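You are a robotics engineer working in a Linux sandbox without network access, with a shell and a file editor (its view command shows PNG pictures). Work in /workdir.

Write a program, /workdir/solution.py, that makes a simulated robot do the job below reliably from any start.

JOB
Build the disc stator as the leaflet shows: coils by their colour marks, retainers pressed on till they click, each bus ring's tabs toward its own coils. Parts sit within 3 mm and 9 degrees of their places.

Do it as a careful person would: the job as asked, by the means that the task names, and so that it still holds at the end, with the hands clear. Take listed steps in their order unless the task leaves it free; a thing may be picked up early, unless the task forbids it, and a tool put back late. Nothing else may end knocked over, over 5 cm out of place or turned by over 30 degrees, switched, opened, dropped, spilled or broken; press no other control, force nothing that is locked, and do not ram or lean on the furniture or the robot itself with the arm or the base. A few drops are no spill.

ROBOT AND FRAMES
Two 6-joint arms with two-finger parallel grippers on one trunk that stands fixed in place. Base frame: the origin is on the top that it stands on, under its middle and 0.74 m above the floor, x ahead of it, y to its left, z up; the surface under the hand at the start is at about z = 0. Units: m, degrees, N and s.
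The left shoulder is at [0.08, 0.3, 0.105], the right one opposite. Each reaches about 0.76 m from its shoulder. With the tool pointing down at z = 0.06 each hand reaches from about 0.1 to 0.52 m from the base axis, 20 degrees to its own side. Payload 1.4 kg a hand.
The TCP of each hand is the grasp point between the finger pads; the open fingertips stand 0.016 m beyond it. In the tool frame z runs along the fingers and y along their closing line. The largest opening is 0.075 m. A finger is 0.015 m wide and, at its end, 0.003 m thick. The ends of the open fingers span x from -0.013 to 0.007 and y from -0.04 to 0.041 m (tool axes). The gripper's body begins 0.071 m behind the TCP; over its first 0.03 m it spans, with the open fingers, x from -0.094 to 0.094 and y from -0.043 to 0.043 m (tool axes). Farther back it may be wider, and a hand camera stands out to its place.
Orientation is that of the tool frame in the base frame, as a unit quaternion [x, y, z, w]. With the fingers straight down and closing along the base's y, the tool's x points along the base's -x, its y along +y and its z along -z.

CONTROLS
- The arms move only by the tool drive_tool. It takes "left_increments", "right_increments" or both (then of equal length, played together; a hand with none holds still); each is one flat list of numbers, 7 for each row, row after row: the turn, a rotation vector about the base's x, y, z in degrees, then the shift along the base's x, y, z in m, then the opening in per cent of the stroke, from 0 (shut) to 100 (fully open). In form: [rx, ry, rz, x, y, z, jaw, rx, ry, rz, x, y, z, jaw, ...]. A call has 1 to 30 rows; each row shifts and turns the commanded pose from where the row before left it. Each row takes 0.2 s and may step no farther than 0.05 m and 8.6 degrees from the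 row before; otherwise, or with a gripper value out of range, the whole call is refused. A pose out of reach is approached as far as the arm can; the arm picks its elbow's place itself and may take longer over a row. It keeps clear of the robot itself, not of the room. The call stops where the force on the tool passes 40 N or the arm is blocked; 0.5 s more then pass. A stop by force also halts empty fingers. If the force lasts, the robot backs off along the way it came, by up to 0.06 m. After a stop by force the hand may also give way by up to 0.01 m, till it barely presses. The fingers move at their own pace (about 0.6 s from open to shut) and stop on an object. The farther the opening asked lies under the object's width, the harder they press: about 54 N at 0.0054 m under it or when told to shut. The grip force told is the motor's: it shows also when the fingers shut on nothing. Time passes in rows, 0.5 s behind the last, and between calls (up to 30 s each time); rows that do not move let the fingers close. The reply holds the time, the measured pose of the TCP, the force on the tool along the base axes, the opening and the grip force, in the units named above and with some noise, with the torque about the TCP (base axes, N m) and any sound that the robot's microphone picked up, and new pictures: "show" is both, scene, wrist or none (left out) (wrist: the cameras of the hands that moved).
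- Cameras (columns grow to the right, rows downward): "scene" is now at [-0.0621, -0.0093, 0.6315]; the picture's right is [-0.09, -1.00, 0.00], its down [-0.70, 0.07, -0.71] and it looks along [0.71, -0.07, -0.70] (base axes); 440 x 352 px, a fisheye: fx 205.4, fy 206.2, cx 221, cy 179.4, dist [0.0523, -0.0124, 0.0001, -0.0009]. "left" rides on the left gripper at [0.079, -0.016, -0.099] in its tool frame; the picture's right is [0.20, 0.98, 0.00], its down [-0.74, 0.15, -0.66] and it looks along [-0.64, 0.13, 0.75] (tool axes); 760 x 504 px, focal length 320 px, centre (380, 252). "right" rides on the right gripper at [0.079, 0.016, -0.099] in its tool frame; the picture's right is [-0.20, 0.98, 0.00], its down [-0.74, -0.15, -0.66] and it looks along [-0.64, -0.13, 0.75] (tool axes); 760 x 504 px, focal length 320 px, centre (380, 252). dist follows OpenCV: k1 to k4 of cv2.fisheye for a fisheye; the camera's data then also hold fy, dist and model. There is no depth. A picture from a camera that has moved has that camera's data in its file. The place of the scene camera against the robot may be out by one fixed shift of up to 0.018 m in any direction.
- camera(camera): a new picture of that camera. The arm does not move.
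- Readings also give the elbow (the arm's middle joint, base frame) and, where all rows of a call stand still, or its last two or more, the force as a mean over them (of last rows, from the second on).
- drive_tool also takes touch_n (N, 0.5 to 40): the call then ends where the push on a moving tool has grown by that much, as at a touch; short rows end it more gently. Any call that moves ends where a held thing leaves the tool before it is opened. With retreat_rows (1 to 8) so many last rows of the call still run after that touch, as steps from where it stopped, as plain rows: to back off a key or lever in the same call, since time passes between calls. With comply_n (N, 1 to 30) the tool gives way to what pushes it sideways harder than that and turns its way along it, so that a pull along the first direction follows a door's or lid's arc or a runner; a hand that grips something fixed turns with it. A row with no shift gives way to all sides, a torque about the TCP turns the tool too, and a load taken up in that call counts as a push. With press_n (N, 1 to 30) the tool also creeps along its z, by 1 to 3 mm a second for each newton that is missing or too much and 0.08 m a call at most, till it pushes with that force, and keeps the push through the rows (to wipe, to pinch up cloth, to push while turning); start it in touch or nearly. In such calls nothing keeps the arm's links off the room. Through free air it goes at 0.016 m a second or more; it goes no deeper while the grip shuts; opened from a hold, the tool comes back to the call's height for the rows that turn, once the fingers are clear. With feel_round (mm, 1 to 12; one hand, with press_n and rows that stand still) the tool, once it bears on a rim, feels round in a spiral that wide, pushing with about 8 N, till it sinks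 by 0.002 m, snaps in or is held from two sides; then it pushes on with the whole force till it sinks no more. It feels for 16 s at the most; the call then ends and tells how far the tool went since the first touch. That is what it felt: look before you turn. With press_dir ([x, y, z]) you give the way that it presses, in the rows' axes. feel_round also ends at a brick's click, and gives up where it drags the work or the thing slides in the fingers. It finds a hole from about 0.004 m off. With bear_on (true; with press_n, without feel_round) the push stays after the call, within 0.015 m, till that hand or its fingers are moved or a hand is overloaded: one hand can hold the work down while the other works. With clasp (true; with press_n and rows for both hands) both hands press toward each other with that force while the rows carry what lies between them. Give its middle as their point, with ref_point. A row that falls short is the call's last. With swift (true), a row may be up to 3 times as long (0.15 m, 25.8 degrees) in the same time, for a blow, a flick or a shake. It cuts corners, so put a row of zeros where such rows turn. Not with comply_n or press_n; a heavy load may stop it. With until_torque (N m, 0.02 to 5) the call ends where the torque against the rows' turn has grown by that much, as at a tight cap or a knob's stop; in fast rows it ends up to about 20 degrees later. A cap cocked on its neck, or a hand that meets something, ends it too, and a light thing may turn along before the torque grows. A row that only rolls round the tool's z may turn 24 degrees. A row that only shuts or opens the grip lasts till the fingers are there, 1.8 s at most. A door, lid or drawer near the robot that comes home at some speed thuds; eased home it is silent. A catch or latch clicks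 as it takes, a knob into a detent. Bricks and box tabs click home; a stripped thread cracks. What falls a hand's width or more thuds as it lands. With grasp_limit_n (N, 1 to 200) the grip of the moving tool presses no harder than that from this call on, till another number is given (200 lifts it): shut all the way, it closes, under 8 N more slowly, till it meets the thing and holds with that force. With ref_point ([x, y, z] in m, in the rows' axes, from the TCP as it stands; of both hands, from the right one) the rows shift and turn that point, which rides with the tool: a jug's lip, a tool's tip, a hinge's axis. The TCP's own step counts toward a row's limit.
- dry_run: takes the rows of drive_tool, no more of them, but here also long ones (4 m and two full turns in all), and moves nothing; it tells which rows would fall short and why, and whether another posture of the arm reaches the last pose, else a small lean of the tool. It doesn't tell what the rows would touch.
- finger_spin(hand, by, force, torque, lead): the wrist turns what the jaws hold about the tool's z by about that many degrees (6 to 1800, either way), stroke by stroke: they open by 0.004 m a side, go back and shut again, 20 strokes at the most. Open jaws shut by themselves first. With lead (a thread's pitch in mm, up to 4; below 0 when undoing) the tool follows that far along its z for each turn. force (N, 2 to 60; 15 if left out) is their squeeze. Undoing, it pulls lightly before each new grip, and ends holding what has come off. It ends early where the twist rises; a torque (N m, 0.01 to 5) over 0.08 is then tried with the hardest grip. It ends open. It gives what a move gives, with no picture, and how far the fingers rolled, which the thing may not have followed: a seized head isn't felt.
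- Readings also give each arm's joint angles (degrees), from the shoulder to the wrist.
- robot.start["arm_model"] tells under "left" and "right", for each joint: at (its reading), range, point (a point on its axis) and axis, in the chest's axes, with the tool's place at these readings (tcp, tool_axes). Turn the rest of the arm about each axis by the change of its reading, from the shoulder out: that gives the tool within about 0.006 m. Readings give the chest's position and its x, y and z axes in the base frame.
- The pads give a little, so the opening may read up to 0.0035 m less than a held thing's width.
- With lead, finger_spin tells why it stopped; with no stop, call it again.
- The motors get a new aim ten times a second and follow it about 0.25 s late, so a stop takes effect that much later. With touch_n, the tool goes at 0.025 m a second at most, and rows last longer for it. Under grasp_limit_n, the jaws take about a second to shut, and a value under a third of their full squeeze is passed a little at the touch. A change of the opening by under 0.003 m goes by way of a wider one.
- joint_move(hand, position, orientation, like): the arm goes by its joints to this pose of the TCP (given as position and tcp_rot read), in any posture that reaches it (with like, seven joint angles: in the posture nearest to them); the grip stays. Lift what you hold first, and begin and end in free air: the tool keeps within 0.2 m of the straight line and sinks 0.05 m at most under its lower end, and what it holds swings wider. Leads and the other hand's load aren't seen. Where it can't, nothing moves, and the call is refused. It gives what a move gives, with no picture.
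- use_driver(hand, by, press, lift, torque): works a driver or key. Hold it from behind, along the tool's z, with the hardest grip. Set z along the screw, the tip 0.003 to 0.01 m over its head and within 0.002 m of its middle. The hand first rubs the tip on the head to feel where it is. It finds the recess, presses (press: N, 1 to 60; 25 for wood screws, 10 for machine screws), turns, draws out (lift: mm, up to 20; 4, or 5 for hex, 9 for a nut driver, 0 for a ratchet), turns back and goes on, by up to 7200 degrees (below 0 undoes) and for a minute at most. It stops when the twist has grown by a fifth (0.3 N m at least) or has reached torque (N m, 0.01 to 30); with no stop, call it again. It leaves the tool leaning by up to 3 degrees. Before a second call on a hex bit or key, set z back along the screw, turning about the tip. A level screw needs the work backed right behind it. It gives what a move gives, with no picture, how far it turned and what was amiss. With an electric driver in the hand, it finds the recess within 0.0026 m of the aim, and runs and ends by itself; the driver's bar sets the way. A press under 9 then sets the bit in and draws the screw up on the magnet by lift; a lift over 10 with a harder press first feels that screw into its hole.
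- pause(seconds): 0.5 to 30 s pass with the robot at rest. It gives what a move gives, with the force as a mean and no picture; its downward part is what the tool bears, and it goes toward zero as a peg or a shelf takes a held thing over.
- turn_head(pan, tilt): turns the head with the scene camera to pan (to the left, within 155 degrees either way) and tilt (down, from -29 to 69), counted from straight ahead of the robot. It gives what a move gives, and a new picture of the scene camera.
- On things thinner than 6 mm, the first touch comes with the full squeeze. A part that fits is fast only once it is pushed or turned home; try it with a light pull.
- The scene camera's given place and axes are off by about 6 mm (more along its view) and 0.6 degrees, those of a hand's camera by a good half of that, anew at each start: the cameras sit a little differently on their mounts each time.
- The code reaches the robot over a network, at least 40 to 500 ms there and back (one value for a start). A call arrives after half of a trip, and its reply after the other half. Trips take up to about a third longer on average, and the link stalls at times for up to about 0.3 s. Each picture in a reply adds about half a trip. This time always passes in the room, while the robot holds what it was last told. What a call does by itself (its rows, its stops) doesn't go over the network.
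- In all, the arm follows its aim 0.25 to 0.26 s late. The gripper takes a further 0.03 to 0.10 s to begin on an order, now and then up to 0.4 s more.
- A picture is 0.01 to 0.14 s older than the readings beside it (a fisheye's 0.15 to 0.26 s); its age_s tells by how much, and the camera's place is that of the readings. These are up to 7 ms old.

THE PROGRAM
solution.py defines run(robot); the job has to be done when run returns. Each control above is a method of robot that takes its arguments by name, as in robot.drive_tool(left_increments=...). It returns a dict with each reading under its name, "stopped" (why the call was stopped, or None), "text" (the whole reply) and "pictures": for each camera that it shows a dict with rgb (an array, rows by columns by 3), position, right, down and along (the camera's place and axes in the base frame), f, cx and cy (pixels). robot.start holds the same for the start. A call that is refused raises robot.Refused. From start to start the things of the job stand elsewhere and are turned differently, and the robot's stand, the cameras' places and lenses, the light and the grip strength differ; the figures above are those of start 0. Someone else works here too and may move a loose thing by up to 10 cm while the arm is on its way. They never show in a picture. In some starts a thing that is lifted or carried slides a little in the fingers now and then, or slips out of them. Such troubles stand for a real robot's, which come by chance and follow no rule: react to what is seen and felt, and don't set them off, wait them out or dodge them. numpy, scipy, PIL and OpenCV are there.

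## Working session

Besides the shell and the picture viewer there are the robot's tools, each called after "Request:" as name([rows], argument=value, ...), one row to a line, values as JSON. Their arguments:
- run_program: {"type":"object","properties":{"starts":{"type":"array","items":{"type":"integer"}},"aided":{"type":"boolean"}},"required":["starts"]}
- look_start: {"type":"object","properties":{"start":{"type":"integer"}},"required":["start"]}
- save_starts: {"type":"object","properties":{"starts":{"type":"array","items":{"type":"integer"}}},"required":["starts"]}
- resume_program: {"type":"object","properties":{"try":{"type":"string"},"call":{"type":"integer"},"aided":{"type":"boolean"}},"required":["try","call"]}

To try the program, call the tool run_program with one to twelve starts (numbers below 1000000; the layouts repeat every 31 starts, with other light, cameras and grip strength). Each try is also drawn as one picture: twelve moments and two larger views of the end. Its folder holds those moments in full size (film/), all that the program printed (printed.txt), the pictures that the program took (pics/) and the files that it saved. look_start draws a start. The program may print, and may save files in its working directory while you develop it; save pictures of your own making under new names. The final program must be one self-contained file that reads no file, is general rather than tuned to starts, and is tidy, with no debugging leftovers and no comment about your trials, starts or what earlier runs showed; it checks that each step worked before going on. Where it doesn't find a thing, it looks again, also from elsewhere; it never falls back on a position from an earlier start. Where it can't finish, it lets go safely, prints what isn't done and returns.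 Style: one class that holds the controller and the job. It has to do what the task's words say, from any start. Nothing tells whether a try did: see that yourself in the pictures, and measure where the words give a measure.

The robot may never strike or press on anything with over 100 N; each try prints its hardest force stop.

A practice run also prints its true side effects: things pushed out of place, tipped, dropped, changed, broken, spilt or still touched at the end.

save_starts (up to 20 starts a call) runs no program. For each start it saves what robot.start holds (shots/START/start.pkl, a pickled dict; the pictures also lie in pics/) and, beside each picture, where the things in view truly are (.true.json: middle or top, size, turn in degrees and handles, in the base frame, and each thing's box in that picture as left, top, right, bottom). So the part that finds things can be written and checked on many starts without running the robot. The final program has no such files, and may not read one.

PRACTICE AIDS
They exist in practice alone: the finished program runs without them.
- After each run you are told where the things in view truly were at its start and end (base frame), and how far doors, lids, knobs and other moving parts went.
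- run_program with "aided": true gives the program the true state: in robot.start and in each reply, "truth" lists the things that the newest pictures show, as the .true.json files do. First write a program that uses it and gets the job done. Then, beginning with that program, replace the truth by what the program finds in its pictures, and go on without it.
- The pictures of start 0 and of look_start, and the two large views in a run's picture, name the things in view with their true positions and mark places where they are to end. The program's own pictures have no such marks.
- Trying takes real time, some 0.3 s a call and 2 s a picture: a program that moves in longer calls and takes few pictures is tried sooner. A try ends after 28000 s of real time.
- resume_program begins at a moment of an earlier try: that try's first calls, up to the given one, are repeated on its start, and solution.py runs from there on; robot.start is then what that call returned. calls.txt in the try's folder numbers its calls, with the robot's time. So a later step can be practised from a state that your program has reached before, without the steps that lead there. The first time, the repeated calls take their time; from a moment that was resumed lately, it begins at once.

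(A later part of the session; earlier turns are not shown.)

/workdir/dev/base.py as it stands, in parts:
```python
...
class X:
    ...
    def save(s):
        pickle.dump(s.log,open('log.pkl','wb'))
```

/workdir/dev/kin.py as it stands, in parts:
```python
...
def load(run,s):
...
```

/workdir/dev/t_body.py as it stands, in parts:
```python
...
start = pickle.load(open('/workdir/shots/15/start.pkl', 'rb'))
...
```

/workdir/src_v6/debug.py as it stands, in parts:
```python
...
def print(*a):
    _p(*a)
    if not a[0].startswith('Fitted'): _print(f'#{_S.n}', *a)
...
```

```bash
cd /workdir; awk '/Fitted a yellow bus/{p=1} p' runs/033_start135/dbg.txt | grep -v "DRY" | cut -c1-270 | head -70; grep -n "blue bus ring\[" runs/033_start135/dbg.txt | cut -c1-200 | head
```

```text
Fitted a yellow bus ring.
#466 t=714.0 choose left blue bus ring [ 121.2 -149.2   10.1    9.     1.4] pitch -1 w 0.044 cost 3.3 cpu 0.6
    #468 notice cpu 0.4 -blue bus ring[ 121.2 -149.2   10.1    9.     1.4] +blue bus ring[  94.4 -201.7   14.2    8.3    1.1]
Planning afresh for a blue bus ring: it is no longer as it lay.
#483 t=725.6 choose right blue bus ring [  94.4 -201.7   14.2    8.3    1.1] pitch -15 w 0.044 cost 168.7 cpu 1.1
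  #484 {} F [-0.3, -0.9, -0.2] z 0.1149 w 0.0744 right hand out of reach, approached as far as the arm can: row 15 (row 15: the arm would meet the robot's body; short by 0.015 m and 0.0 degrees) | stops so far: 1 | stopped in row 15 (right hand): the arm was blocked (ar
Planning afresh for a blue bus ring: the arm was held up on its way.
#493 {} F [-0.2, 0.2, -0.2] z 0.131 w 0.0744 stops so far: 1
#499 t=740.4 choose right blue bus ring [  94.4 -201.7   14.2    8.3    1.1] pitch -38 w 0.044 cost 175.7 cpu 1.1
  #500 {} F [0.6, 1.0, 3.1] z 0.0844 w 0.0746 right hand out of reach, approached as far as the arm can: row 17 (row 17: the arm would meet the robot's body; short by 0.008 m and 0.0 degrees) | stops so far: 1
  #501 refind [  95.6 -202.4    4.6    8.6    0.4] tool [  94.5 -200.6   72.5 -173.   140.4] cpu 0.1
  #502 {} F [-0.7, -0.1, 1.8] z 0.0845 w 0.0559 right hand out of reach, approached as far as the arm can: row 2 (row 2: the arm would meet the robot's body; short by 0.005 m and 0.0 degrees) | stops so far: 1
  #503 {'touch_n': 10} F [0.0, 0.1, 2.2] z 0.0844 w 0.0559 right hand out of reach, approached as far as the arm can: row 2 (row 2: the arm would meet the robot's body; short by 0.006 m and 0.0 degrees) | stops so far: 1
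    #504 notice cpu 0.7 +unknown thing[  9.8 -18.   16.    0.    0. ]
  #504 refind [  95.3 -201.8    5.     8.5    0.4] tool [  93.6 -203.4   72.7 -173.1  140.3] cpu 0.7
  #505 {'touch_n': 12} F [-1.6, -1.3, 2.1] z 0.0846 w 0.0559 right hand out of reach, approached as far as the arm can: row 6 (row 6: the arm would meet the robot's body; short by 0.003 m and 0.0 degrees) | stops so far: 1
  #506 refind [  95.6 -201.4    4.9    8.8    0.3] tool [  95.1 -202.4   72.8 -172.3  140.3] cpu 0.1
  #507 {'touch_n': 12} F [0.1, 0.0, 2.8] z 0.0849 w 0.0559 right hand out of reach, approached as far as the arm can: row 7 (row 7: the arm would meet the robot's body; short by 0.003 m and 0.0 degrees) | stops so far: 1
  #508 refind [  95.7 -201.9    4.7    8.8    0.4] tool [  96.1 -202.3   72.8 -172.1  140.5] cpu 0.1
  #509 {'touch_n': 12} F [0.7, 0.9, 1.9] z 0.0849 w 0.0553 right hand out of reach, approached as far as the arm can: row 7 (row 7: the arm would meet the robot's body; short by 0.003 m and 0.0 degrees) | stops so far: 1
  #510 refind [  95.7 -201.9    4.7    8.8    0.3] tool [  96.1 -202.3   72.7 -172.1  140.6] cpu 0.1
  #511 {'touch_n': 12} F [-1.5, 0.0, 2.1] z 0.085 w 0.0557 right hand out of reach, approached as far as the arm can: row 6 (row 6: the arm would meet the robot's body; short by 0.003 m and 0.0 degrees) | stops so far: 1
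  #512 refind [  95.4 -201.6    4.7    8.7    0.4] tool [  96.2 -201.8   72.8 -171.9  140.6] cpu 0.1
  #513 {} F [0.8, -0.2, -0.4] z 0.0871 w 0.0555 stops so far: 1
Planning afresh for a blue bus ring: the fingers do not get around it.
#522 {} F [-0.1, 0.6, -1.1] z 0.1343 w 0.0555 stops so far: 1
#528 t=769.5 choose right blue bus ring [  95.4 -201.6    4.7    8.7    0.4] pitch -38 w 0.044 cost 177.6 cpu 1.1
  #529 {} F [0.8, -0.8, 0.1] z 0.1029 w 0.0746 right hand out of reach, approached as far as the arm can: row 14 (row 14: the arm would meet the robot's body; short by 0.004 m and 0.0 degrees) | stops so far: 2 | stopped in row 14 (right hand): the arm was blocked (arm 
Planning afresh for a blue bus ring: the arm was held up on its way.
#537 {} F [-0.1, -0.5, -0.4] z 0.1332 w 0.0746 stops so far: 2
#538 t=781.2 choose right blue bus ring [  95.4 -201.6    4.7    8.7    0.4] pitch -38 w 0.044 cost 28.7 cpu 0.8
  #539 {} F [-0.1, 0.2, 2.4] z 0.0696 w 0.0744 stops so far: 2
  #540 refind [  95.8 -201.2    5.5    8.3    0.6] tool [  99.4 -200.2   58.1 -144.2  142. ] cpu 0.1
  #541 {} F [1.6, 0.8, -0.3] z 0.0685 w 0.0574 stops so far: 3 | stopped in row 3 (right hand): the arm was blocked (hand on the robot's body); the commanded pose is now the measured one
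  #542 {'touch_n': 10} F [-0.5, 1.3, 0.0] z 0.0685 w 0.0574 right hand out of reach, approached as far as the arm can: row 2 (row 2: the arm would meet the robot's body; short by 0.006 m and 0.0 degrees) | stops so far: 3
  #543 refind [  95.7 -200.8    5.4    8.5    0.2] tool [ 102.2 -204.7   57.3 -143.7  141.8] cpu 0.1
  #544 {'touch_n': 12} F [3.3, 0.5, 4.9] z 0.0686 w 0.0578 right hand out of reach, approached as far as the arm can: row 6 (row 6: the arm would meet the robot's body; short by 0.003 m and 0.0 degrees) | stops so far: 3
  #545 refind [  95.3 -200.3    5.6    8.5    0.2] tool [ 101.9 -204.2   57.2 -143.8  141.3] cpu 0.1
  #546 {'touch_n': 12} F [4.3, 1.2, 4.8] z 0.0685 w 0.0578 right hand out of reach, approached as far as the arm can: row 12 (row 12: the arm would meet the robot's body; short by 0.004 m and 0.0 degrees) | stops so far: 3
  #547 refind [  95.2 -200.3    5.6    8.6    0.3] tool [ 101.9 -204.3   57.2 -143.8  141.3] cpu 0.1
  #548 {'touch_n': 12} F [3.0, -1.8, 3.5] z 0.0685 w 0.0575 right hand out of reach, approached as far as the arm can: row 7 (row 7: the arm would meet the robot's body; short by 0.003 m and 0.0 degrees) | stops so far: 3
  #549 refind [  94.4 -200.3    5.5    8.7    0.5] tool [ 101.  -204.2   57.  -143.7  141.2] cpu 0.1
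  #550 {'touch_n': 12} F [3.0, -1.3, 4.8] z 0.0685 w 0.0575 right hand out of reach, approached as far as the arm can: row 6 (row 6: the arm would meet the robot's body; short by 0.003 m and 0.0 degrees) | stops so far: 3
  #551 refind [  94.4 -200.3    5.4    8.6    0.2] tool [ 101.  -204.2   57.  -143.7  141.2] cpu 0.1
  #552 {} F [1.9, 0.2, -0.2] z 0.0789 w 0.056 stops so far: 3
Planning afresh for a blue bus ring: the fingers do not get around it.
#561 {} F [-1.1, 1.5, -1.8] z 0.137 w 0.056 stops so far: 3
#567 t=810.5 choose left blue bus ring [  94.4 -200.3    5.4    8.6    0.2] pitch -38 w 0.044 cost 177.4 cpu 1.3
  #568 {} F [0.7, 1.3, -0.5] z 0.1094 w 0.0749 stops so far: 3
  #569 {} F [4.7, 0.7, 1.9] z 0.1132 w 0.0749 left hand out of reach, approached as far as the arm can: row 4 (row 4: the arm would meet the robot's body; short by 0.029 m and 7.0 degrees) | stops so far: 3
  #570 {} F [4.1, 1.4, 1.6] z 0.1133 w 0.0749 left hand out of reach, approached as far as the arm can: row 1 (row 1: the arm would meet the robot's body; short by 0.011 m and 2.0 degrees) | stops so far: 3
  #571 {} F [4.3, 0.7, 0.9] z 0.1133 w 0.0749 left hand out of reach, approached as far as the arm can: row 1 (row 1: the arm would meet the robot's body; short by 0.011 m and 2.0 degrees) | stops so far: 3
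Planning afresh for a blue bus ring: the arm was held up on its way.
#572 {} F [0.4, -0.5, 0.1] z 0.1206 w 0.0749 stops so far: 3
#573 {} F [0.2, -0.6, 1.0] z 0.1256 w 0.0749 stops so far: 3
#587 t=831.3 choose left blue bus ring [  94.4 -200.3    5.4    8.6    0.2] pitch 43 w 0.044 cost 178.8 cpu 0.9
  #588 {} F [-1.2, 1.9, -1.8] z 0.1087 w 0.0749 stops so far: 3
  #589 {} F [0.0, -0.1, 0.3] z 0.072 w 0.0749 left hand out of reach, approached as far as the arm can: row 3 (row 3: the arm would meet the robot's body; short by 0.011 m and 0.0 degrees) | stops so far: 3
    #590 notice cpu 1.4 -blue bus ring[  94.4 -200.3    5.4    8.6    0.2] +unknown thing[ 111.5 -195.2   16.     0.     0. ]
Planning afresh for a blue bus ring: it is no longer as it lay.
#590 look [  94.4 -200.3    4.     8.6    0. ] 0 blue bus ring
#592 {} F [-0.4, 3.1, -1.9] z 0.1058 w 0.0749 stops so far: 3
  #593 notice cpu 0.3 -unknown thing[ 111.5 -195.2   16.     0.     0. ] +blue bus ring[  98.2 -201.6   14.3    8.2    1.6]
#594 {} F [-0.8, 1.0, -0.4] z 0.1293 w 0.0749 stops so far: 3
#611 t=857.5 choose left blue bus ring [  98.2 -201.6   14.3    8.2    1.6] pitch 44 w 0.044 cost 43.8 cpu 1.1
  #612 {} F [-1.4, 1.7, -0.3] z 0.1099 w 0.0749 stops so far: 3
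  #613 {} F [0.9, -0.9, 1.0] z 0.0678 w 0.0749 left hand out of reach, approached as far as the arm can: row 3 (row 3: the arm would meet the robot's body; short by 0.007 m and 0.0 degrees) | stops so far: 3
    #614 notice cpu 1.4 -blue bus ring[  98.2 -201.6   14.3    8.2    1.6] +unknown thing[ 112.4 -191.7   16.     0.     0. ]
Planning afresh for a blue bus ring: it is no longer as it lay.
#614 look [  98.2 -201.6    4.     8.2    0. ] 0 blue bus ring
26:    #61 notice cpu 0.6 +yellow bus ring[ 234.6 -365.8    6.9  132.     0.9] +blue bus ring[ 123.  -149.9    4.2    9.3    0.3]
42:    blue bus ring[ 123.  -149.9    4.2    9.3    0.3] 
314:    #468 notice cpu 0.4 -blue bus ring[ 121.2 -149.2   10.1    9.     1.4] +blue bus ring[  94.4 -201.7   14.2    8.3    1.1]
447:    #590 notice cpu 1.4 -blue bus ring[  94.4 -200.3    5.4    8.6    0.2] +unknown thing[ 111.5 -195.2   16.     0.     0. ]
451:  #593 notice cpu 0.3 -unknown thing[ 111.5 -195.2   16.     0.     0. ] +blue bus ring[  98.2 -201.6   14.3    8.2    1.6]
471:    #614 notice cpu 1.4 -blue bus ring[  98.2 -201.6   14.3    8.2    1.6] +unknown thing[ 112.4 -191.7   16.     0.     0. ]
475:  #617 notice cpu 0.3 -unknown thing[ 112.4 -191.7   16.     0.     0. ] +blue bus ring[  98.4 -201.2   15.     8.4    1.2]
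1026:    #1134 notice cpu 1.7 -blue bus ring[  95.4 -200.9    5.4    8.6    0.3] +unknown thing[ 112.  -192.3   16.     0.     0. ]
1030:  #1137 notice cpu 0.4 -unknown thing[ 112.  -192.3   16.     0.     0. ] +blue bus ring[  98.6 -201.5   14.6    8.4    1.5]
```

```bash
cd /workdir; awk '/Fitted a red bus/{p=1} p' runs/032_start117/dbg.txt | cut -c1-300 | sed -n 7,22p; python3 - <<'E'
import pickle,numpy as np
np.set_printoptions(suppress=True,precision=1,linewidth=200)
L=pickle.load(open('/workdir/runs/032_start117/log.pkl','rb'))
for p in L:
    if 425<=p['n']<=464: print(p['n'],p['hand'],np.degrees(p['angles']),p['tool'][:3,3]*1e3)
E
```

```text
#433 insert right seat [ 0.  0. 49. 60.  0.] held [ -1.    0.5  16.  -26.9 165.4]
  #435 held [-0.02 -0.05  0.03 -0.16 -0.21  0.06] 0.95 121 w 0.0425 
     #435 yoke [320.1 131.2  -1.7  90.5   0.6] 0.85 668/1.00 116 ERR [-2.11 -0.33 37.66 -0.83  0.3  -0.02]  cpu 0.1
  #437 held [ 0.02 -0.02  0.07 -0.09 -0.11 -0.06] 0.95 122 w 0.0425 
     #437 yoke [320.1 131.   -1.7  90.5   0.6] 0.83 658/1.00 116 ERR [-2.09 -0.99 38.14 -0.95  0.25 -0.07]  cpu 0.1
  #439 held [ 0.01 -0.01  0.05 -0.03 -0.07 -0.03] 0.94 120 w 0.0425 
     #439 yoke [320.1 131.   -1.7  90.5   0.6] 0.83 658/1.00 116 ERR [-2.03 -1.02 38.19 -1.01  0.18 -0.08]  cpu 0.1
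  #441 held [ 0.   -0.01  0.02 -0.04 -0.02 -0.01] 0.95 121 w 0.0425 
     #441 yoke [320.2 131.   -1.7  90.5   0.6] 0.85 667/1.00 116 ERR [-1.99 -1.06 38.18 -1.06  0.12 -0.1 ]  cpu 0.1
  #443 held [ 0.   -0.    0.01 -0.03  0.01 -0.  ] 0.93 119 w 0.0425 
     #443 yoke [320.2 130.9  -1.7  90.5   0.6] 0.84 664/1.00 116 ERR [-1.94 -1.11 38.18 -1.08  0.15 -0.1 ]  cpu 0.1
  #445 held [ 0.01 -0.    0.02 -0.03 -0.01  0.  ] 0.95 121 w 0.0425 
     #445 yoke [320.2 130.9  -1.6  90.5   0.6] 0.84 659/0.99 115 ERR [-1.85 -1.15 38.16 -1.1   0.18 -0.09]  cpu 0.1
  #447 held [ 0.   -0.    0.   -0.01 -0.02 -0.02] 0.93 119 w 0.0425 
     #447 yoke [320.2 130.9  -1.6  90.5   0.6] 0.85 667/1.00 118 ERR [-1.8  -1.16 38.17 -1.13  0.15 -0.11]  cpu 0.1
  #449 held [ 0.    0.    0.   -0.02 -0.01  0.  ] 0.94 120 w 0.0425 
425 right [-22.7  31.2  84.   80.7  82.1  23.3] [ 351.5 -381.4   57.4]
428 right [-21.7  33.   91.   72.4  83.   24.7] [ 347.8 -375.9   16.4]
430 right [-21.2  33.8  89.6  73.2  83.1  24.8] [ 351.1 -374.2   16.8]
433 right [-21.2  31.6  84.5  80.6  83.   24.7] [ 351.6 -374.6   53.2]
435 right [ 47.7  51.   39.8  87.3  74.5 105.8] [323.2 130.2 100.8]
437 right [ 47.7  51.   39.6  87.3  74.5 105.8] [323.5 130.5 101.2]
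439 right [ 47.7  51.   39.6  87.3  74.5 105.8] [323.5 130.6 101.2]
441 right [ 47.7  51.   39.6  87.3  74.5 105.8] [323.5 130.6 101.2]
443 right [ 47.7  51.   39.6  87.3  74.5 105.8] [323.5 130.6 101.2]
445 right [ 47.7  51.   39.6  87.3  74.5 105.8] [323.5 130.6 101.2]
447 right [ 47.7  51.1  39.5  87.4  74.5 105.8] [323.5 130.7 101.2]
449 right [ 47.7  51.1  39.6  87.3  74.5 105.8] [323.5 130.7 101.1]
451 right [ 47.7  51.1  39.6  87.3  74.5 105.8] [323.5 130.7 101.1]
453 right [ 47.7  51.1  39.6  87.3  74.4 105.8] [323.5 130.7 101.1]
455 right [ 47.7  51.1  39.5  87.3  74.4 105.8] [323.5 130.7 101. ]
457 right [ 47.7  51.1  39.5  87.4  74.4 105.8] [323.5 130.7 101. ]
460 right [ 48.2  50.2  41.3  86.9  74.5 106.3] [318.  130.6 100.1]
462 right [ 48.2  50.2  41.4  86.9  74.5 106.3] [318.  130.6 100. ]
464 right [ 48.2  50.2  41.4  86.9  74.5 106.3] [318.  130.6 100. ]
```

```bash
cd /workdir; cat src/exp_g.py; echo ------; cat dev/t_body.py; echo ------; cat dev/t_body2.py; ls runs; python3 - <<'E'
import pickle,numpy as np
s=pickle.load(open('/workdir/shots/0/start.pkl','rb'))
for k,v in s['arm_model']['left'].items(): print(k,v)
print([k for k in s])
E
```

```text
def run(robot):
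    import pickle
    job = StatorBuilder(robot); job.prepare(); job.loose = []; out = []
    for arm in job.arms: job.park(arm)
    cases = [(RINGS[2], x, y, 122) for x, y in ((0.111, -0.173), (0.132, -0.093), (0.181, -0.312), (0.12, -0.2), (0.16, -0.24), (0.08, -0.12), (0.06, -0.17))]
    cases += [(RETAINER, x, y, 0) for x, y in ((0.1, -0.03), (0.1, -0.15))]
    cases += [(COILS[0], x, y, yaw) for x, y in ((0.12, 0.18), (0.17, 0.27)) for yaw in (0, 60, 120)]
    for shape, x, y, yaw in cases:
        pose = flat(x, y, shape.half, yaw)
        for arm, pitch, (k, way) in product(job.arms, PITCHES, enumerate(shape.grips)):
            if abs(way.axis[2]) > 0.6: continue
            tool = pose @ grip_pose(pose, way, pitch)
            cost = stroke_strain(arm, tool, HOVER, [way.width + PLAY], job.obstacles(pose), 0.008)
            if np.isinf(cost): continue
            postures = paced(arm, route(arm, solve(arm, tool, None, True)), 0.04)
            postures = postures[::-(len(postures) // ROWS + 1)][::-1]
            text = robot.dry_run(**batches(arm, postures)[0])['text']
            out.append((shape.name, x, y, yaw, arm.name, pitch, k, cost + abs(pitch) / 6 + way.cost, tool, postures, text))
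    pickle.dump(out, open('holds.pkl', 'wb'))
------
import sys, pickle, re; sys.path.insert(0, '/workdir/src')
from core import *
out, model = pickle.load(open('/workdir/runs/022_start15/map.pkl', 'rb'))
start = pickle.load(open('/workdir/shots/15/start.pkl', 'rb'))
arms = {n: describe_arm(start, n) for n in ('left', 'right')}
data = []
import collections; cnt = collections.Counter()
for name, pose, knots, text in out:
    m = re.search(r'\(row (\d+): ([^;]*);', text)
    cnt[m.group(2) if m else text[:30]] += 1
    first = int(m.group(1)) - 1 if m else len(knots)
    for q in knots[max(0, first - 6):first]: data.append((name, q, 0))
    if m and 'body' in m.group(2): data.append((name, knots[first], 1))
print(cnt)
pickle.dump(data, open('/tmp/body.pkl', 'wb'))
things = lambda: [(COLUMN, flat())] + [(COLUMN, a.base) for a in arms.values()]
# what the present planner accepts
acc = [(n, p, k, t) for n, p, k, t in out if np.isfinite(strain(arms[n], p, [0.056], things(), 0.008))]
print(len(acc), sum('body' in a[3] for a in acc))
for n, p, k, t in acc:
    if 'body' in t:
        a = arms[n]; m = re.search(r'\(row (\d+)', t); i = int(m.group(1)) - 1
        P = chain(a, k[i])[0]; pts = apply(P, np.vstack([HAND_POINTS, finger_points(0.075)]))
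        print(n, i + 1, len(k), np.degrees(k[i]).round(0), (P[:3, 3] * 1e3).round(0), 'gap trunk %.0f base %.0f' % (1e3 * clearance(pts, things()[:1]), 1e3 * clearance(pts, things()[1:])), 'cost %.1f' % strain(a, p, [0.056], things(), 0.008))
------
import sys, pickle, re, json, glob; sys.path.insert(0, '/workdir/src')
from core import *
start = pickle.load(open('/workdir/shots/15/start.pkl', 'rb'))
arms = {n: describe_arm(start, n) for n in ('left', 'right')}
data = pickle.load(open('/tmp/body.pkl', 'rb'))
out, model = pickle.load(open('/workdir/runs/022_start15/map.pkl', 'rb'))
# add blocked end poses
for name, pose, knots, text in out:
    if 'no clear posture' in text or 'another posture' in text: data.append((name, knots[-1], 2))
def seg(p, a, b):
    t = np.clip((p - a) @ (b - a) / ((b - a) @ (b - a)), 0, 1); return np.linalg.norm(p - a - t[:, None] * (b - a), axis=1)
F = []
for n, q, y in data:
    a = arms[n]; P, ax, pts = chain(a, q)
    hand = apply(P, HAND_POINTS); fing = apply(P, finger_points(0.075)); wr = np.array([pts[3], pts[4], pts[5]])
    base = pts[0] * (1, 1, 0)
    axis = apply(P, np.array([[0, 0, z] for z in (0, -0.05, -0.1)]))
    F.append([y, -np.degrees(q[0]) * -a.side * -1 if 0 else np.degrees(q[0]) * a.side, np.degrees(q[2]), np.degrees(q[3]),
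              seg(hand, pts[1], pts[2]).min(), seg(fing, pts[1], pts[2]).min(), seg(hand, base, base + (0, 0, 0.1)).min(), seg(fing, base, base + (0, 0, 0.1)).min(),
              np.linalg.norm(np.vstack([hand, fing])[:, :2], axis=1).min(), seg(axis, pts[1], pts[2]).min(), np.linalg.norm(axis - pts[1], axis=1).min()])
F = np.array(F); np.save('/tmp/F.npy', F)
import matplotlib; matplotlib.use('Agg')
002_start1
004_start0
005_start0
006_start0
007_start0
008_start1
008_start5
009_start1
009_start5
010_start0
011_start0
011_start3
011_start7
012_start0
012_start6
013_start21
013_start6
014_start21
014_start6
015_start1
015_start12
015_start13
015_start14
015_start2
015_start4
015_start8
015_start9
016_start0
016_start3
016_start7
017_start12
017_start13
017_start14
017_start2
018_start10
018_start11
018_start12
018_start13
018_start15
018_start16
019_start13
020_start10
020_start13
021_start10
021_start13
022_start15
023_start17
023_start19
023_start21
023_start22
023_start25
023_start29
024_start49
024_start51
024_start54
024_start55
024_start57
024_start58
024_start59
024_start61
025_start54
026_start12
026_start20
026_start3
026_start7
027_start7
028_start12
028_start23
028_start26
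028_start3
028_start5
028_start7
029_start3
029_start5
030_start100
030_start101
030_start102
030_start103
030_start104
030_start105
030_start106
030_start107
030_start108
030_start109
030_start110
030_start111
031_start102
031_start106
031_start108
031_start110
032_start112
032_start113
032_start114
032_start115
032_start116
032_start117
032_start118
032_start119
032_start120
032_start121
032_start122
032_start123
033_start124
033_start125
033_start126
033_start127
033_start128
033_start129
033_start130
033_start131
033_start132
033_start133
033_start134
033_start135
at [0.24, 24.89, 0.0, 72.25, 82.63, 89.74, 0.52]
range [[-148.0, 173.0], [-88.0, 118.0], [0.0, 0.0], [2.0, 175.0], [-88.0, 88.0], [2.0, 178.0], [-118.0, 118.0]]
point [[0.06, 0.3, -0.0409], [0.08, 0.2999, 0.0], [0.08, 0.2999, 0.0], [0.1911, 0.2994, 0.2395], [0.4417, 0.2984, 0.2686], [0.4815, 0.2982, 0.1948], [0.4421, 0.2982, 0.1593]]
axis [[0.0, 0.0, -1.0], [0.0043, 1.0, 0.0], [0.0, 0.0, 0.0], [0.0043, 1.0, 0.0], [0.0043, 1.0, 0.0], [1.0, -0.0043, 0.0042], [-0.0042, 0.0046, 1.0]]
slides [False, False, False, False, False, False, False]
tcp [0.3987, 0.2974, 0.0282]
tool_axes [[-1.0, -0.0048, -0.0041], [-0.0048, 1.0, -0.0046], [0.0042, -0.0046, -1.0]]
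['stopped', 'text', 'time', 'left_position', 'left_tcp_rot', 'left_ft_force', 'left_wrist_torque', 'left_grip_width', 'left_grasp_force', 'left_joint angles', 'left_elbow', 'right_position', 'right_tcp_rot', 'right_ft_force', 'right_wrist_torque', 'right_grip_width', 'right_grasp_force', 'right_joint angles', 'right_elbow', 'chest position', 'chest axes', 'head pan, tilt', 'pictures', 'arm_model']
```

```bash
cd /workdir; awk '/Fitted a yellow bus/{p=1} p' runs/033_start135/dbg.txt | grep "DRY" | cut -c1-230 | head -40; ls runs/033_start135/film runs/033_start135/pics | head -30; ls runs/033_start135/pics | wc -l
```

```text
#462 DRY  body; short by 0.005 m and 0.0 degrees; no clear posture reaches the last pose from here; it does with the tool turned by [-14.0, 3.0, -6.0] degrees about the base axes)
#470 DRY ght hand would fall short: row 15, 16, 17 (row 15: the arm would meet the robot's body; short by 0.02 m and 0.0 degrees; no clear posture reaches the last pose from here)
#471 DRY ht hand would fall short: row 14, 15, 16 (row 14: the arm would meet the robot's body; short by 0.009 m and 0.0 degrees; no clear posture reaches the last pose from here)
#472 DRY ht hand would fall short: row 16, 17, 18 (row 16: the arm would meet the robot's body; short by 0.009 m and 0.0 degrees; no clear posture reaches the last pose from here)
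#473 DRY ht hand would fall short: row 22, 23, 24 (row 22: the arm would meet the robot's body; short by 0.011 m and 0.0 degrees; no clear posture reaches the last pose from here)
#474 DRY ht hand would fall short: row 14, 15, 16 (row 14: the arm would meet the robot's body; short by 0.008 m and 0.0 degrees; no clear posture reaches the last pose from here)
#475 DRY ht hand would fall short: row 16, 17, 18 (row 16: the arm would meet the robot's body; short by 0.009 m and 0.0 degrees; no clear posture reaches the last pose from here)
#476 DRY ht hand would fall short: row 19, 20, 21 (row 19: the arm would meet the robot's body; short by 0.007 m and 0.0 degrees; another posture of the arm reaches the last pose)
#477 DRY ht hand would fall short: row 23, 24, 25 (row 23: the arm would meet the robot's body; short by 0.009 m and 2.0 degrees; no clear posture reaches the last pose from here)
#478 DRY nd would fall short: row 18, 19, 20, 21 (row 18: the arm would meet the robot's body; short by 0.051 m and 10.0 degrees; no clear posture reaches the last pose from here)
#479 DRY left hand would fall short: row 14, 15 (row 14: the arm would meet the robot's body; short by 0.013 m and 0.0 degrees; no clear posture reaches the last pose from here)
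#480 DRY would fall short: row 17, 18, 19, 20, 21 (row 17: the arm would meet the robot's body; short by 0.011 m and 3.0 degrees; no clear posture reaches the last pose from here)
#481 DRY ft hand would fall short: row 22, 23, 24 (row 22: the arm would meet the robot's body; short by 0.015 m and 0.0 degrees; another posture of the arm reaches the last pose)
#482 DRY s body; short by 0.019 m and 0.0 degrees; no clear posture reaches the last pose from here; it does with the tool turned by [-12.0, 4.0, 7.0] degrees about the base axes)
#483 DRY ody; short by 0.011 m and 0.0 degrees; no clear posture reaches the last pose from here; it does with the tool turned by [-12.0, 24.0, -14.0] degrees about the base axes)
#485 DRY ight hand would fall short: row 6, 7, 8, 9 (row 6: the arm would meet the robot's body; short by 0.01 m and 0.0 degrees; no clear posture reaches the last pose from here)
#486 DRY ht hand would fall short: row 11, 12, 13 (row 11: the arm would meet the robot's body; short by 0.033 m and 0.0 degrees; no clear posture reaches the last pose from here)
#487 DRY ight hand would fall short: row 9, 10, 11 (row 9: the arm would meet the robot's body; short by 0.014 m and 0.0 degrees; no clear posture reaches the last pose from here)
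#488 DRY ht hand would fall short: row 17, 18, 19 (row 17: the arm would meet the robot's body; short by 0.009 m and 0.0 degrees; no clear posture reaches the last pose from here)
#489 DRY and would fall short: row 11, 12, 13, 14 (row 11: the arm would meet the robot's body; short by 0.004 m and 0.0 degrees; no clear posture reaches the last pose from here)
#490 DRY body; short by 0.013 m and 0.0 degrees; no clear posture reaches the last pose from here; it does with the tool turned by [12.0, 24.0, -13.0] degrees about the base axes)
#491 DRY right hand would fall short: row 15 (row 15: the arm would meet the robot's body; short by 0.019 m and 0.0 degrees; another posture of the arm reaches the last pose)
#492 DRY  body; short by 0.007 m and 1.0 degrees; no clear posture reaches the last pose from here; it does with the tool turned by [9.0, 20.0, -20.0] degrees about the base axes)
#494 DRY nd would fall short: row 18, 19, 20, 21 (row 18: the arm would meet the robot's body; short by 0.049 m and 10.0 degrees; no clear posture reaches the last pose from here)
#495 DRY ody; short by 0.011 m and 0.0 degrees; no clear posture reaches the last pose from here; it does with the tool turned by [-11.0, 26.0, -11.0] degrees about the base axes)
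#496 DRY would fall short: row 17, 18, 19, 20, 21 (row 17: the arm would meet the robot's body; short by 0.008 m and 2.0 degrees; no clear posture reaches the last pose from here)
#497 DRY ft hand would fall short: row 22, 23, 24 (row 22: the arm would meet the robot's body; short by 0.012 m and 0.0 degrees; another posture of the arm reaches the last pose)
#498 DRY  body; short by 0.015 m and 0.0 degrees; no clear posture reaches the last pose from here; it does with the tool turned by [-9.0, -6.0, 10.0] degrees about the base axes)
#499 DRY s body; short by 0.01 m and 0.0 degrees; no clear posture reaches the last pose from here; it does with the tool turned by [-26.0, 14.0, 0.0] degrees about the base axes)
#514 DRY ht hand would fall short: row 11, 12, 13 (row 11: the arm would meet the robot's body; short by 0.022 m and 0.0 degrees; no clear posture reaches the last pose from here)
#515 DRY ht hand would fall short: row 14, 15, 16 (row 14: the arm would meet the robot's body; short by 0.017 m and 0.0 degrees; no clear posture reaches the last pose from here)
#516 DRY ht hand would fall short: row 12, 13, 14 (row 12: the arm would meet the robot's body; short by 0.013 m and 0.0 degrees; no clear posture reaches the last pose from here)
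#517 DRY ht hand would fall short: row 20, 21, 22 (row 20: the arm would meet the robot's body; short by 0.009 m and 0.0 degrees; no clear posture reaches the last pose from here)
#518 DRY ht hand would fall short: row 15, 16, 17 (row 15: the arm would meet the robot's body; short by 0.017 m and 0.0 degrees; no clear posture reaches the last pose from here)
#519 DRY ht hand would fall short: row 13, 14, 15 (row 13: the arm would meet the robot's body; short by 0.011 m and 0.0 degrees; no clear posture reaches the last pose from here)
#520 DRY ht hand would fall short: row 17, 18, 19 (row 17: the arm would meet the robot's body; short by 0.004 m and 0.0 degrees; another posture of the arm reaches the last pose)
#521 DRY ht hand would fall short: row 21, 22, 23 (row 21: the arm would meet the robot's body; short by 0.008 m and 1.0 degrees; no clear posture reaches the last pose from here)
#523 DRY nd would fall short: row 18, 19, 20, 21 (row 18: the arm would meet the robot's body; short by 0.048 m and 10.0 degrees; no clear posture reaches the last pose from here)
#524 DRY ody; short by 0.013 m and 0.0 degrees; no clear posture reaches the last pose from here; it does with the tool turned by [-11.0, 26.0, -11.0] degrees about the base axes)
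#525 DRY would fall short: row 17, 18, 19, 20, 21 (row 17: the arm would meet the robot's body; short by 0.008 m and 2.0 degrees; no clear posture reaches the last pose from here)
runs/033_start135/film:
00_0s.png
01_53s.png
02_99s.png
03_167s.png
04_266s.png
05_412s.png
06_567s.png
07_741s.png
08_918s.png
09_1136s.png
10_1397s.png
11_1685s.png

runs/033_start135/pics:
000_left.json
000_left.png
000_right.json
000_right.png
000_scene.json
000_scene.png
003_scene.json
003_scene.png
007_left.json
007_left.png
010_left.json
010_left.png
014_left.json
014_left.png
018_left.json
580
```

```bash
cd /workdir; python3 - <<'E'
from PIL import Image
import glob
d='runs/033_start135/pics/'
ims=[Image.open(d+n).convert('RGB') for n in ('468_left.png','593_left.png','590_left.png','540_right.png')]
W=Image.new('RGB',(1520,1008))
for i,im in enumerate(ims): W.paste(im,((i%2)*760,(i//2)*504))
W.save('view/a.png')
E
```

```text
Traceback (most recent call last):
  File "<stdin>", line 4, in <module>
FileNotFoundError: [Errno 2] No such file or directory: 'runs/033_start135/pics/468_left.png'
```

View /workdir/view/a.png

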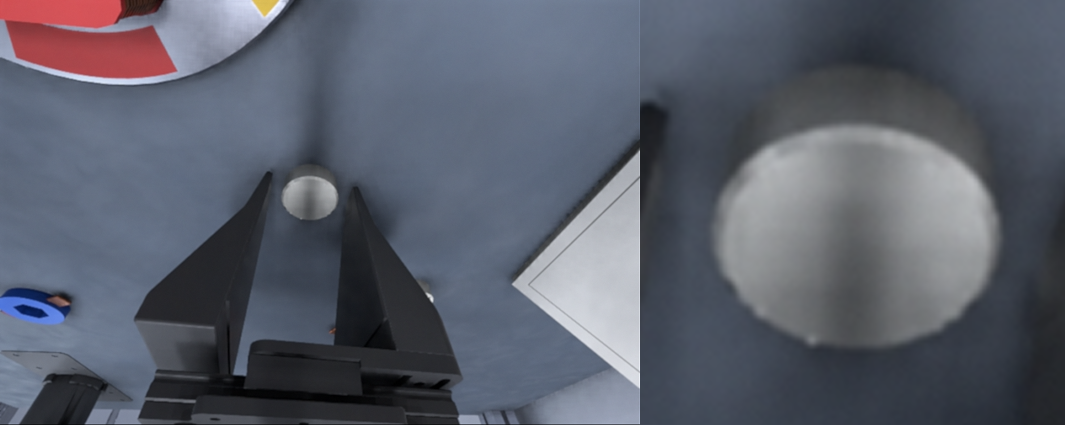

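View /workdir/runs/033_start135/film.png

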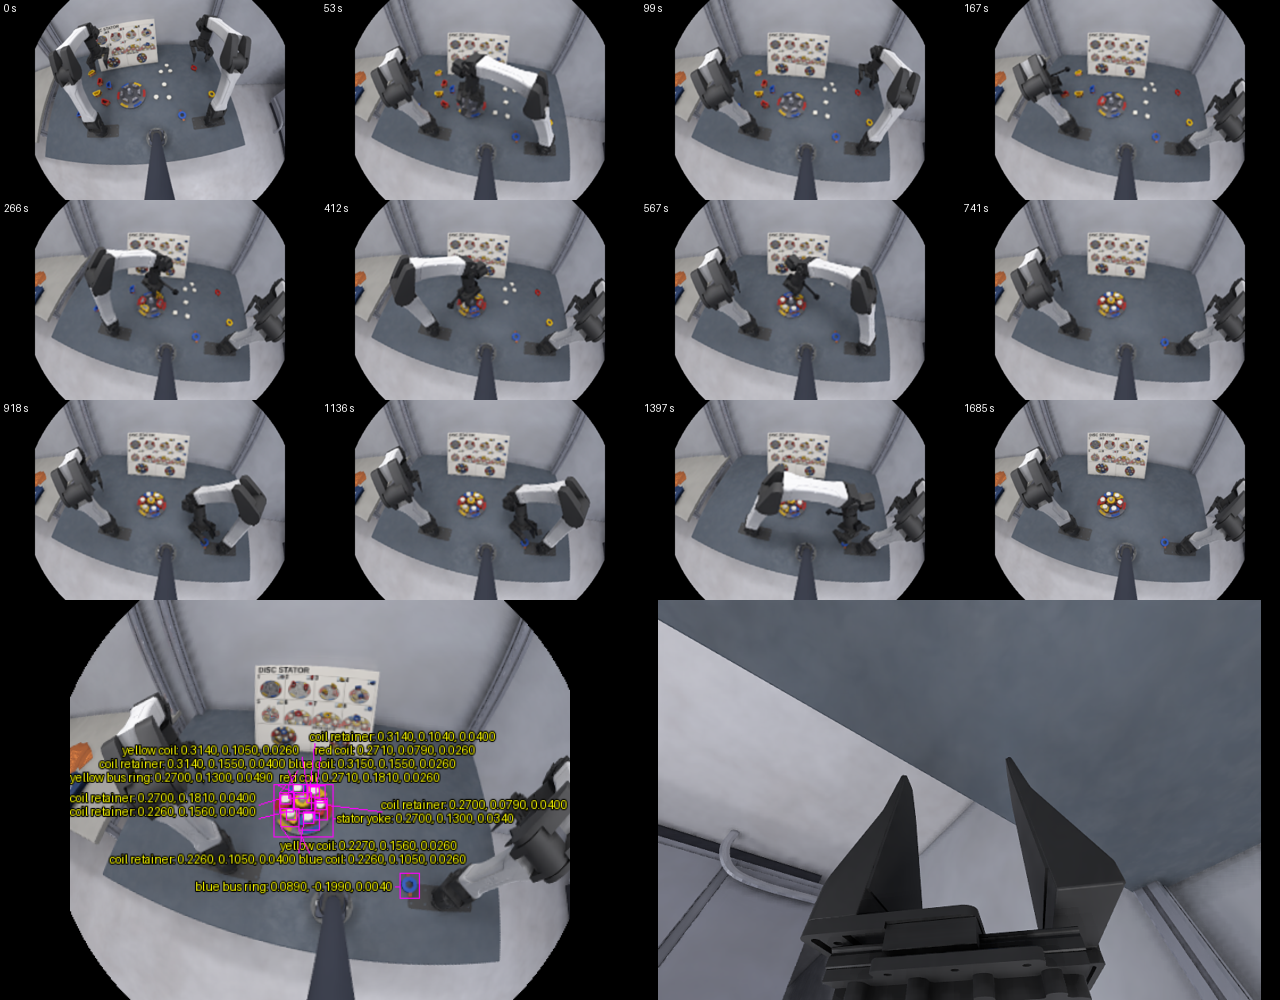

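```bash
cd /workdir; cat dev/show.py; python3 dev/show.py 033_start135 0 468 593 590 540; sed -n 1,20p runs/033_start135/calls.txt | head -0; grep -n "^46[0-9] " runs/033_start135/calls.txt
```

```text
import sys,pickle,json,glob,os,time
exec(open('/workdir/src/core.py').read())
sys.path.insert(0,'/workdir/dev'); from mont import mont
from PIL import Image
np.set_printoptions(suppress=True,linewidth=200,precision=2)
SH={x.name:x for x in COILS+RINGS+[RETAINER,LUMP]}; SH['yoke']=YOKE; SH['leaflet']=LEAFLET
W=lambda T:np.r_[T[:3, 3] * 1e3, bearing(T[:2, 0]), np.degrees(np.arccos(np.clip(T[2, 2],-1,1)))].round(1)
def load(run):
    d=glob.glob(f'/workdir/runs/{run}')[0]; L=pickle.load(open(d+'/log.pkl','rb'))
    files={h:sorted((f for f in glob.glob(f'{d}/pics/*_{h}.json') if not os.path.basename(f).startswith('000') and 'true' not in f),key=lambda f:int(os.path.basename(f).split('_')[0])) for h in('left','right')}
    for h in files:
        E=[e for e in L if e['hand']==h]
        for e,f in zip(E,files[h][len(files[h])-len(E):]): e['file']=f[:-5]
    return {e['n']:e for e in L}
def view_of(e):
    j=json.load(open(e['file']+'.json')); j['rgb']=np.array(Image.open(e['file']+'.png').convert('RGB'))
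    return make_view(j,e['pose'],e['table'])
def stator_of(e): return joined([(YOKE,flat())]+[(SH[a],p) for a,p in e['fitted']])
def crop(v,centre,half,size,draw=()):
    c=image_of(v,centre[None])[0][0] if len(centre)==3 else np.array(centre); k=size/(2*half)
    M=np.array([[k,0,size/2-k*c[0]],[0,k,size/2-k*c[1]]]); im=cv2.warpAffine(v.rgb.astype(np.uint8),M,(size,size),flags=cv2.INTER_CUBIC)
    for sh,po,col,*o in draw:
        rows=visible(v,sh,po,o[0] if o else [])
        for u in (image_of(v,apply(po,rows[:,:3]))[0] if len(rows) else []): cv2.circle(im,tuple(((u-c)*k*4+size*2).round().astype(int)),4,col,-1,cv2.LINE_AA,2)
    return im
if __name__=='__main__':
    L=load(sys.argv[1]); half=int(sys.argv[2]); out=[]
    for n in sys.argv[3:]:
        plain=n.endswith('p'); e=L[int(n.strip('p'))]; v=view_of(e); F=[(finger_shape(e['width']),e['tool'])]
        best={}
        for a,p,q,s,c in e['log']:
            k=(a,)+tuple((q[:2,3]/0.03).round()) if a!='yoke' else (a,)
            if a!='leaflet' and (k not in best or s>best[k][1]): best[k]=(q,s,c)
        print(n,[(k[0],round(s,2),c) for k,(q,s,c) in best.items() if s>.4])
        dr=[] if plain else [(stator_of(e) if k[0]=='yoke' else SH[k[0]],q,(0,255,0) if s>.62 else (255,0,255),F) for k,(q,s,c) in best.items() if s>.4]
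        if half: im=crop(v,apply(e['tool'],np.array([0,0,0.02])),half,400,dr)
        else: im=crop(v,(380,380),380,640,dr)[:425]
        cv2.putText(im,n,(5,20),0,.7,(255,255,255),2); out.append(im)
    mont(out,'/workdir/view/a.png',min(len(out),2 if not half else 3 if len(out) in(5,6,9) else 4))
468 [('blue bus ring', 0.95, 124)]
593 [('blue bus ring', 0.97, 145)]
590 [('blue bus ring', 0.58, 84)]
540 [('blue bus ring', 0.98, 123)]
460:460 708.4 s dry_run
461:461 708.7 s dry_run
462:462 709.2 s dry_run
463:463 709.5 s dry_run
464:464 714.0 s drive_tool
465:465 714.3 s dry_run
466:466 714.6 s dry_run
467:467 719.7 s drive_tool
468:468 720.0 s camera
469:469 725.6 s drive_tool
```

View /workdir/view/a.png

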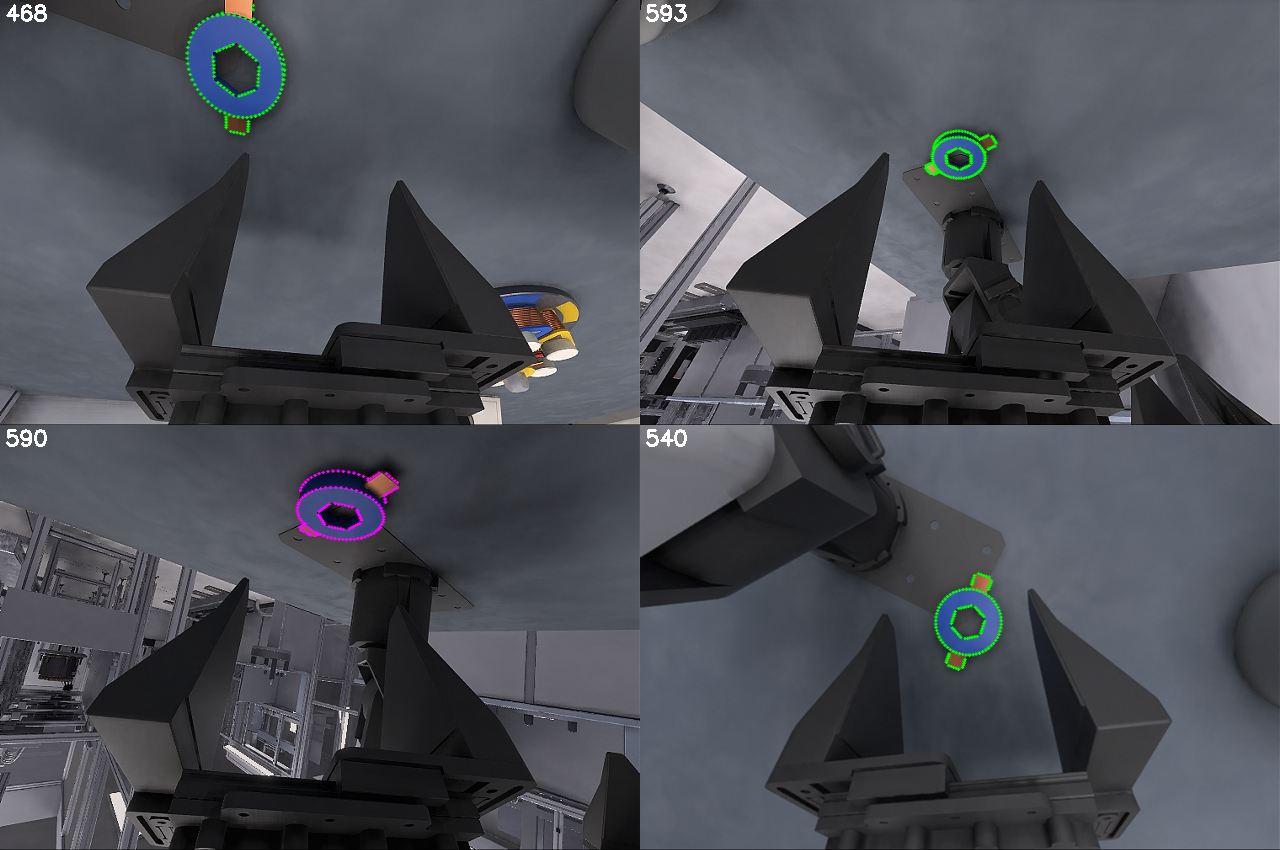

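```bash
cd /workdir; grep -h -B1 "no longer as it lay\|no room for" runs/03[123]_*/dbg.txt runs/02[34]_*/dbg.txt 2>/dev/null | grep notice | cut -c1-200; cat dev/lay.py | head -30; ls shots | wc -l
```

```text
    #299 notice cpu 0.8 -retainer[109.4 -72.4  11.3   4.9   1. ] +retainer[ 56.8 -86.1   8.3  -0.2   0.3]
    #76 notice cpu 1.4 -red coil[226.  252.6  14.  -57.3   1.1] +red coil[304.9 272.   12.6 -40.    1.1]
    #340 notice cpu 0.7 -retainer[ 92.5 -69.8   9.4  -0.8   0.9] +retainer[130.7  -3.6   7.    3.9   0.1]
    #69 notice cpu 1.4 -red coil[124.  183.2  13.9 -82.3   0.5] +red coil[ 78.9 151.8  13.8 -81.8   0.1]
    #259 notice cpu 0.7 -retainer[ 289.  -125.     6.1    0.9    0.5] +retainer[ 330.4 -161.1    5.9    5.7    0.3]
    #74 notice cpu 1.0 -red coil[329.2 238.4  12.1  -0.3   1. ] +unknown thing[289. 298.  16.   0.   0.]
    #227 notice cpu 0.7 -retainer[158.6  48.2   3.2  -6.4   0.6] +retainer[91.4 49.3  7.7  4.7  1.3]
    #360 notice cpu 0.6 -retainer[491.9   7.4  10.4  -1.2   1.2] +retainer[431.1  73.8   7.6  -0.2   0.3]
    #74 notice cpu 0.6 -red coil[246.3 279.7  13.6 -45.1   0.6] +red coil[179.1 321.7  13.2 -26.7   0.2]
    #92 notice cpu 1.1 -red coil[486.2 356.4  10.6 -96.6   1. ] +red coil[547.2 389.1  13.6 -96.1   0.4]
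    #90 notice cpu 0.8 -red coil[456.8 437.4  13.8 -65.    0.3] +unknown thing[403.8 401.3  16.    0.    0. ]
    #74 notice cpu 0.8 -red coil[236.9 218.1  10.7 -15.3   0.7] +red coil[252.8 269.6  13.8 -14.3   0.1]
    #468 notice cpu 0.4 -blue bus ring[ 121.2 -149.2   10.1    9.     1.4] +blue bus ring[  94.4 -201.7   14.2    8.3    1.1]
    #590 notice cpu 1.4 -blue bus ring[  94.4 -200.3    5.4    8.6    0.2] +unknown thing[ 111.5 -195.2   16.     0.     0. ]
    #614 notice cpu 1.4 -blue bus ring[  98.2 -201.6   14.3    8.2    1.6] +unknown thing[ 112.4 -191.7   16.     0.     0. ]
    #1134 notice cpu 1.7 -blue bus ring[  95.4 -200.9    5.4    8.6    0.3] +unknown thing[ 112.  -192.3   16.     0.     0. ]
    #347 notice cpu 0.6 -retainer[469.6   5.    1.8  -2.3   0.2] +retainer[425.3 -31.9   7.6   2.    0.3]
    #224 notice cpu 5.0
    #280 notice cpu 0.8 -blue coil[359.1 342.5  13.8  67.7   2.1] +blue coil[388.8 397.1  12.8  67.2   0.6]
    #271 notice cpu 1.1 -retainer[277.3  23.1  25.9 -18.   73. ]
    #291 notice cpu 1.0 +retainer[346.8  41.7   5.4  -6.6 178.1]
    #330 notice cpu 0.3 +retainer[347.8  43.9   6.7  -6.6 178.8]
    #373 notice cpu 0.2 +retainer[348.1  42.4   5.7  -7.    1.2]
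    #379 notice cpu 0.1 +retainer[346.9  42.9   5.9  -7.  178.5]
    #382 notice cpu 0.1 +retainer[346.5  43.8   5.1  -7.7   1.3]
    #166 notice cpu 0.8 -blue coil[222.  582.7  17.1  52.    0.8] +blue coil[277.7 573.1  15.9  51.6   0.7]
    #243 notice cpu 0.9 -retainer[169.9  47.7   8.6  -1.4   1.2] +retainer[144.5 113.7   8.5  -5.5   0.6]
    #124 notice cpu 0.6 -yellow coil[420.5 368.8  12.  138.3   0.9] +yellow coil[370.1 319.1  11.3 138.9   0.2]
    #242 notice cpu 0.8 -retainer[164.1  -1.5   3.2   2.6   0.5] +retainer[172.1  70.7  14.4  -3.    0.3]
import json,glob,pickle,numpy as np
from PIL import Image
for s in range(31):
    try: d=pickle.load(open(f'shots/{s}/start.pkl','rb'))
    except Exception as e: continue
    th={}
    for c in ['scene','left','right']:
        for t in json.load(open(f'shots/{s}/pics/000_{c}.true.json'))['things']:
            th[(t['name'],tuple(t['centre']))]=t
    print('start',s,d['head pan, tilt'],d['pictures']['scene']['position'],d['pictures']['scene']['f'],d['pictures']['left']['f'],d['pictures']['right']['f'],d['left_position'],d['right_position'], len(th))
    print('   ',' | '.join(f"{k[0]} {k[1][0]:.3f},{k[1][1]:.3f} {t['yaw']:.0f}"+(f" T{t['tilt']}" if t['tilt'] else '') for k,t in sorted(th.items())).replace('coil retainer','ret').replace('bus ring','R').replace(' coil','C'))
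ims=[Image.open(f'shots/{s}/pics/000_scene.png') for s in range(12)]
W=Image.new('RGB',(440*4,352*3))
for i,im in enumerate(ims): W.paste(im,(440*(i%4),352*(i//4)))
W.save('view/a.png')
31
```

```bash
cd /workdir; grep -h -o "(row [0-9]*: [^;]*;\|blocked ([^)]*)" runs/0[23]*/dbg.txt | sed 's/(row [0-9]*: //' | sort | uniq -c | sort -rn; grep -l "hand on the robot" runs/*/dbg.txt; python3 -c "import mujoco" 2>&1; nproc
```

```text
    721 the arm would meet the robot's body;
     23 blocked (hand on the robot's body)
      8 the arm would meet the other arm;
      6 blocked (arm near the robot's body)
      3 joint 4 at its end (1 is at the shoulder);
runs/033_start135/dbg.txt
2
```

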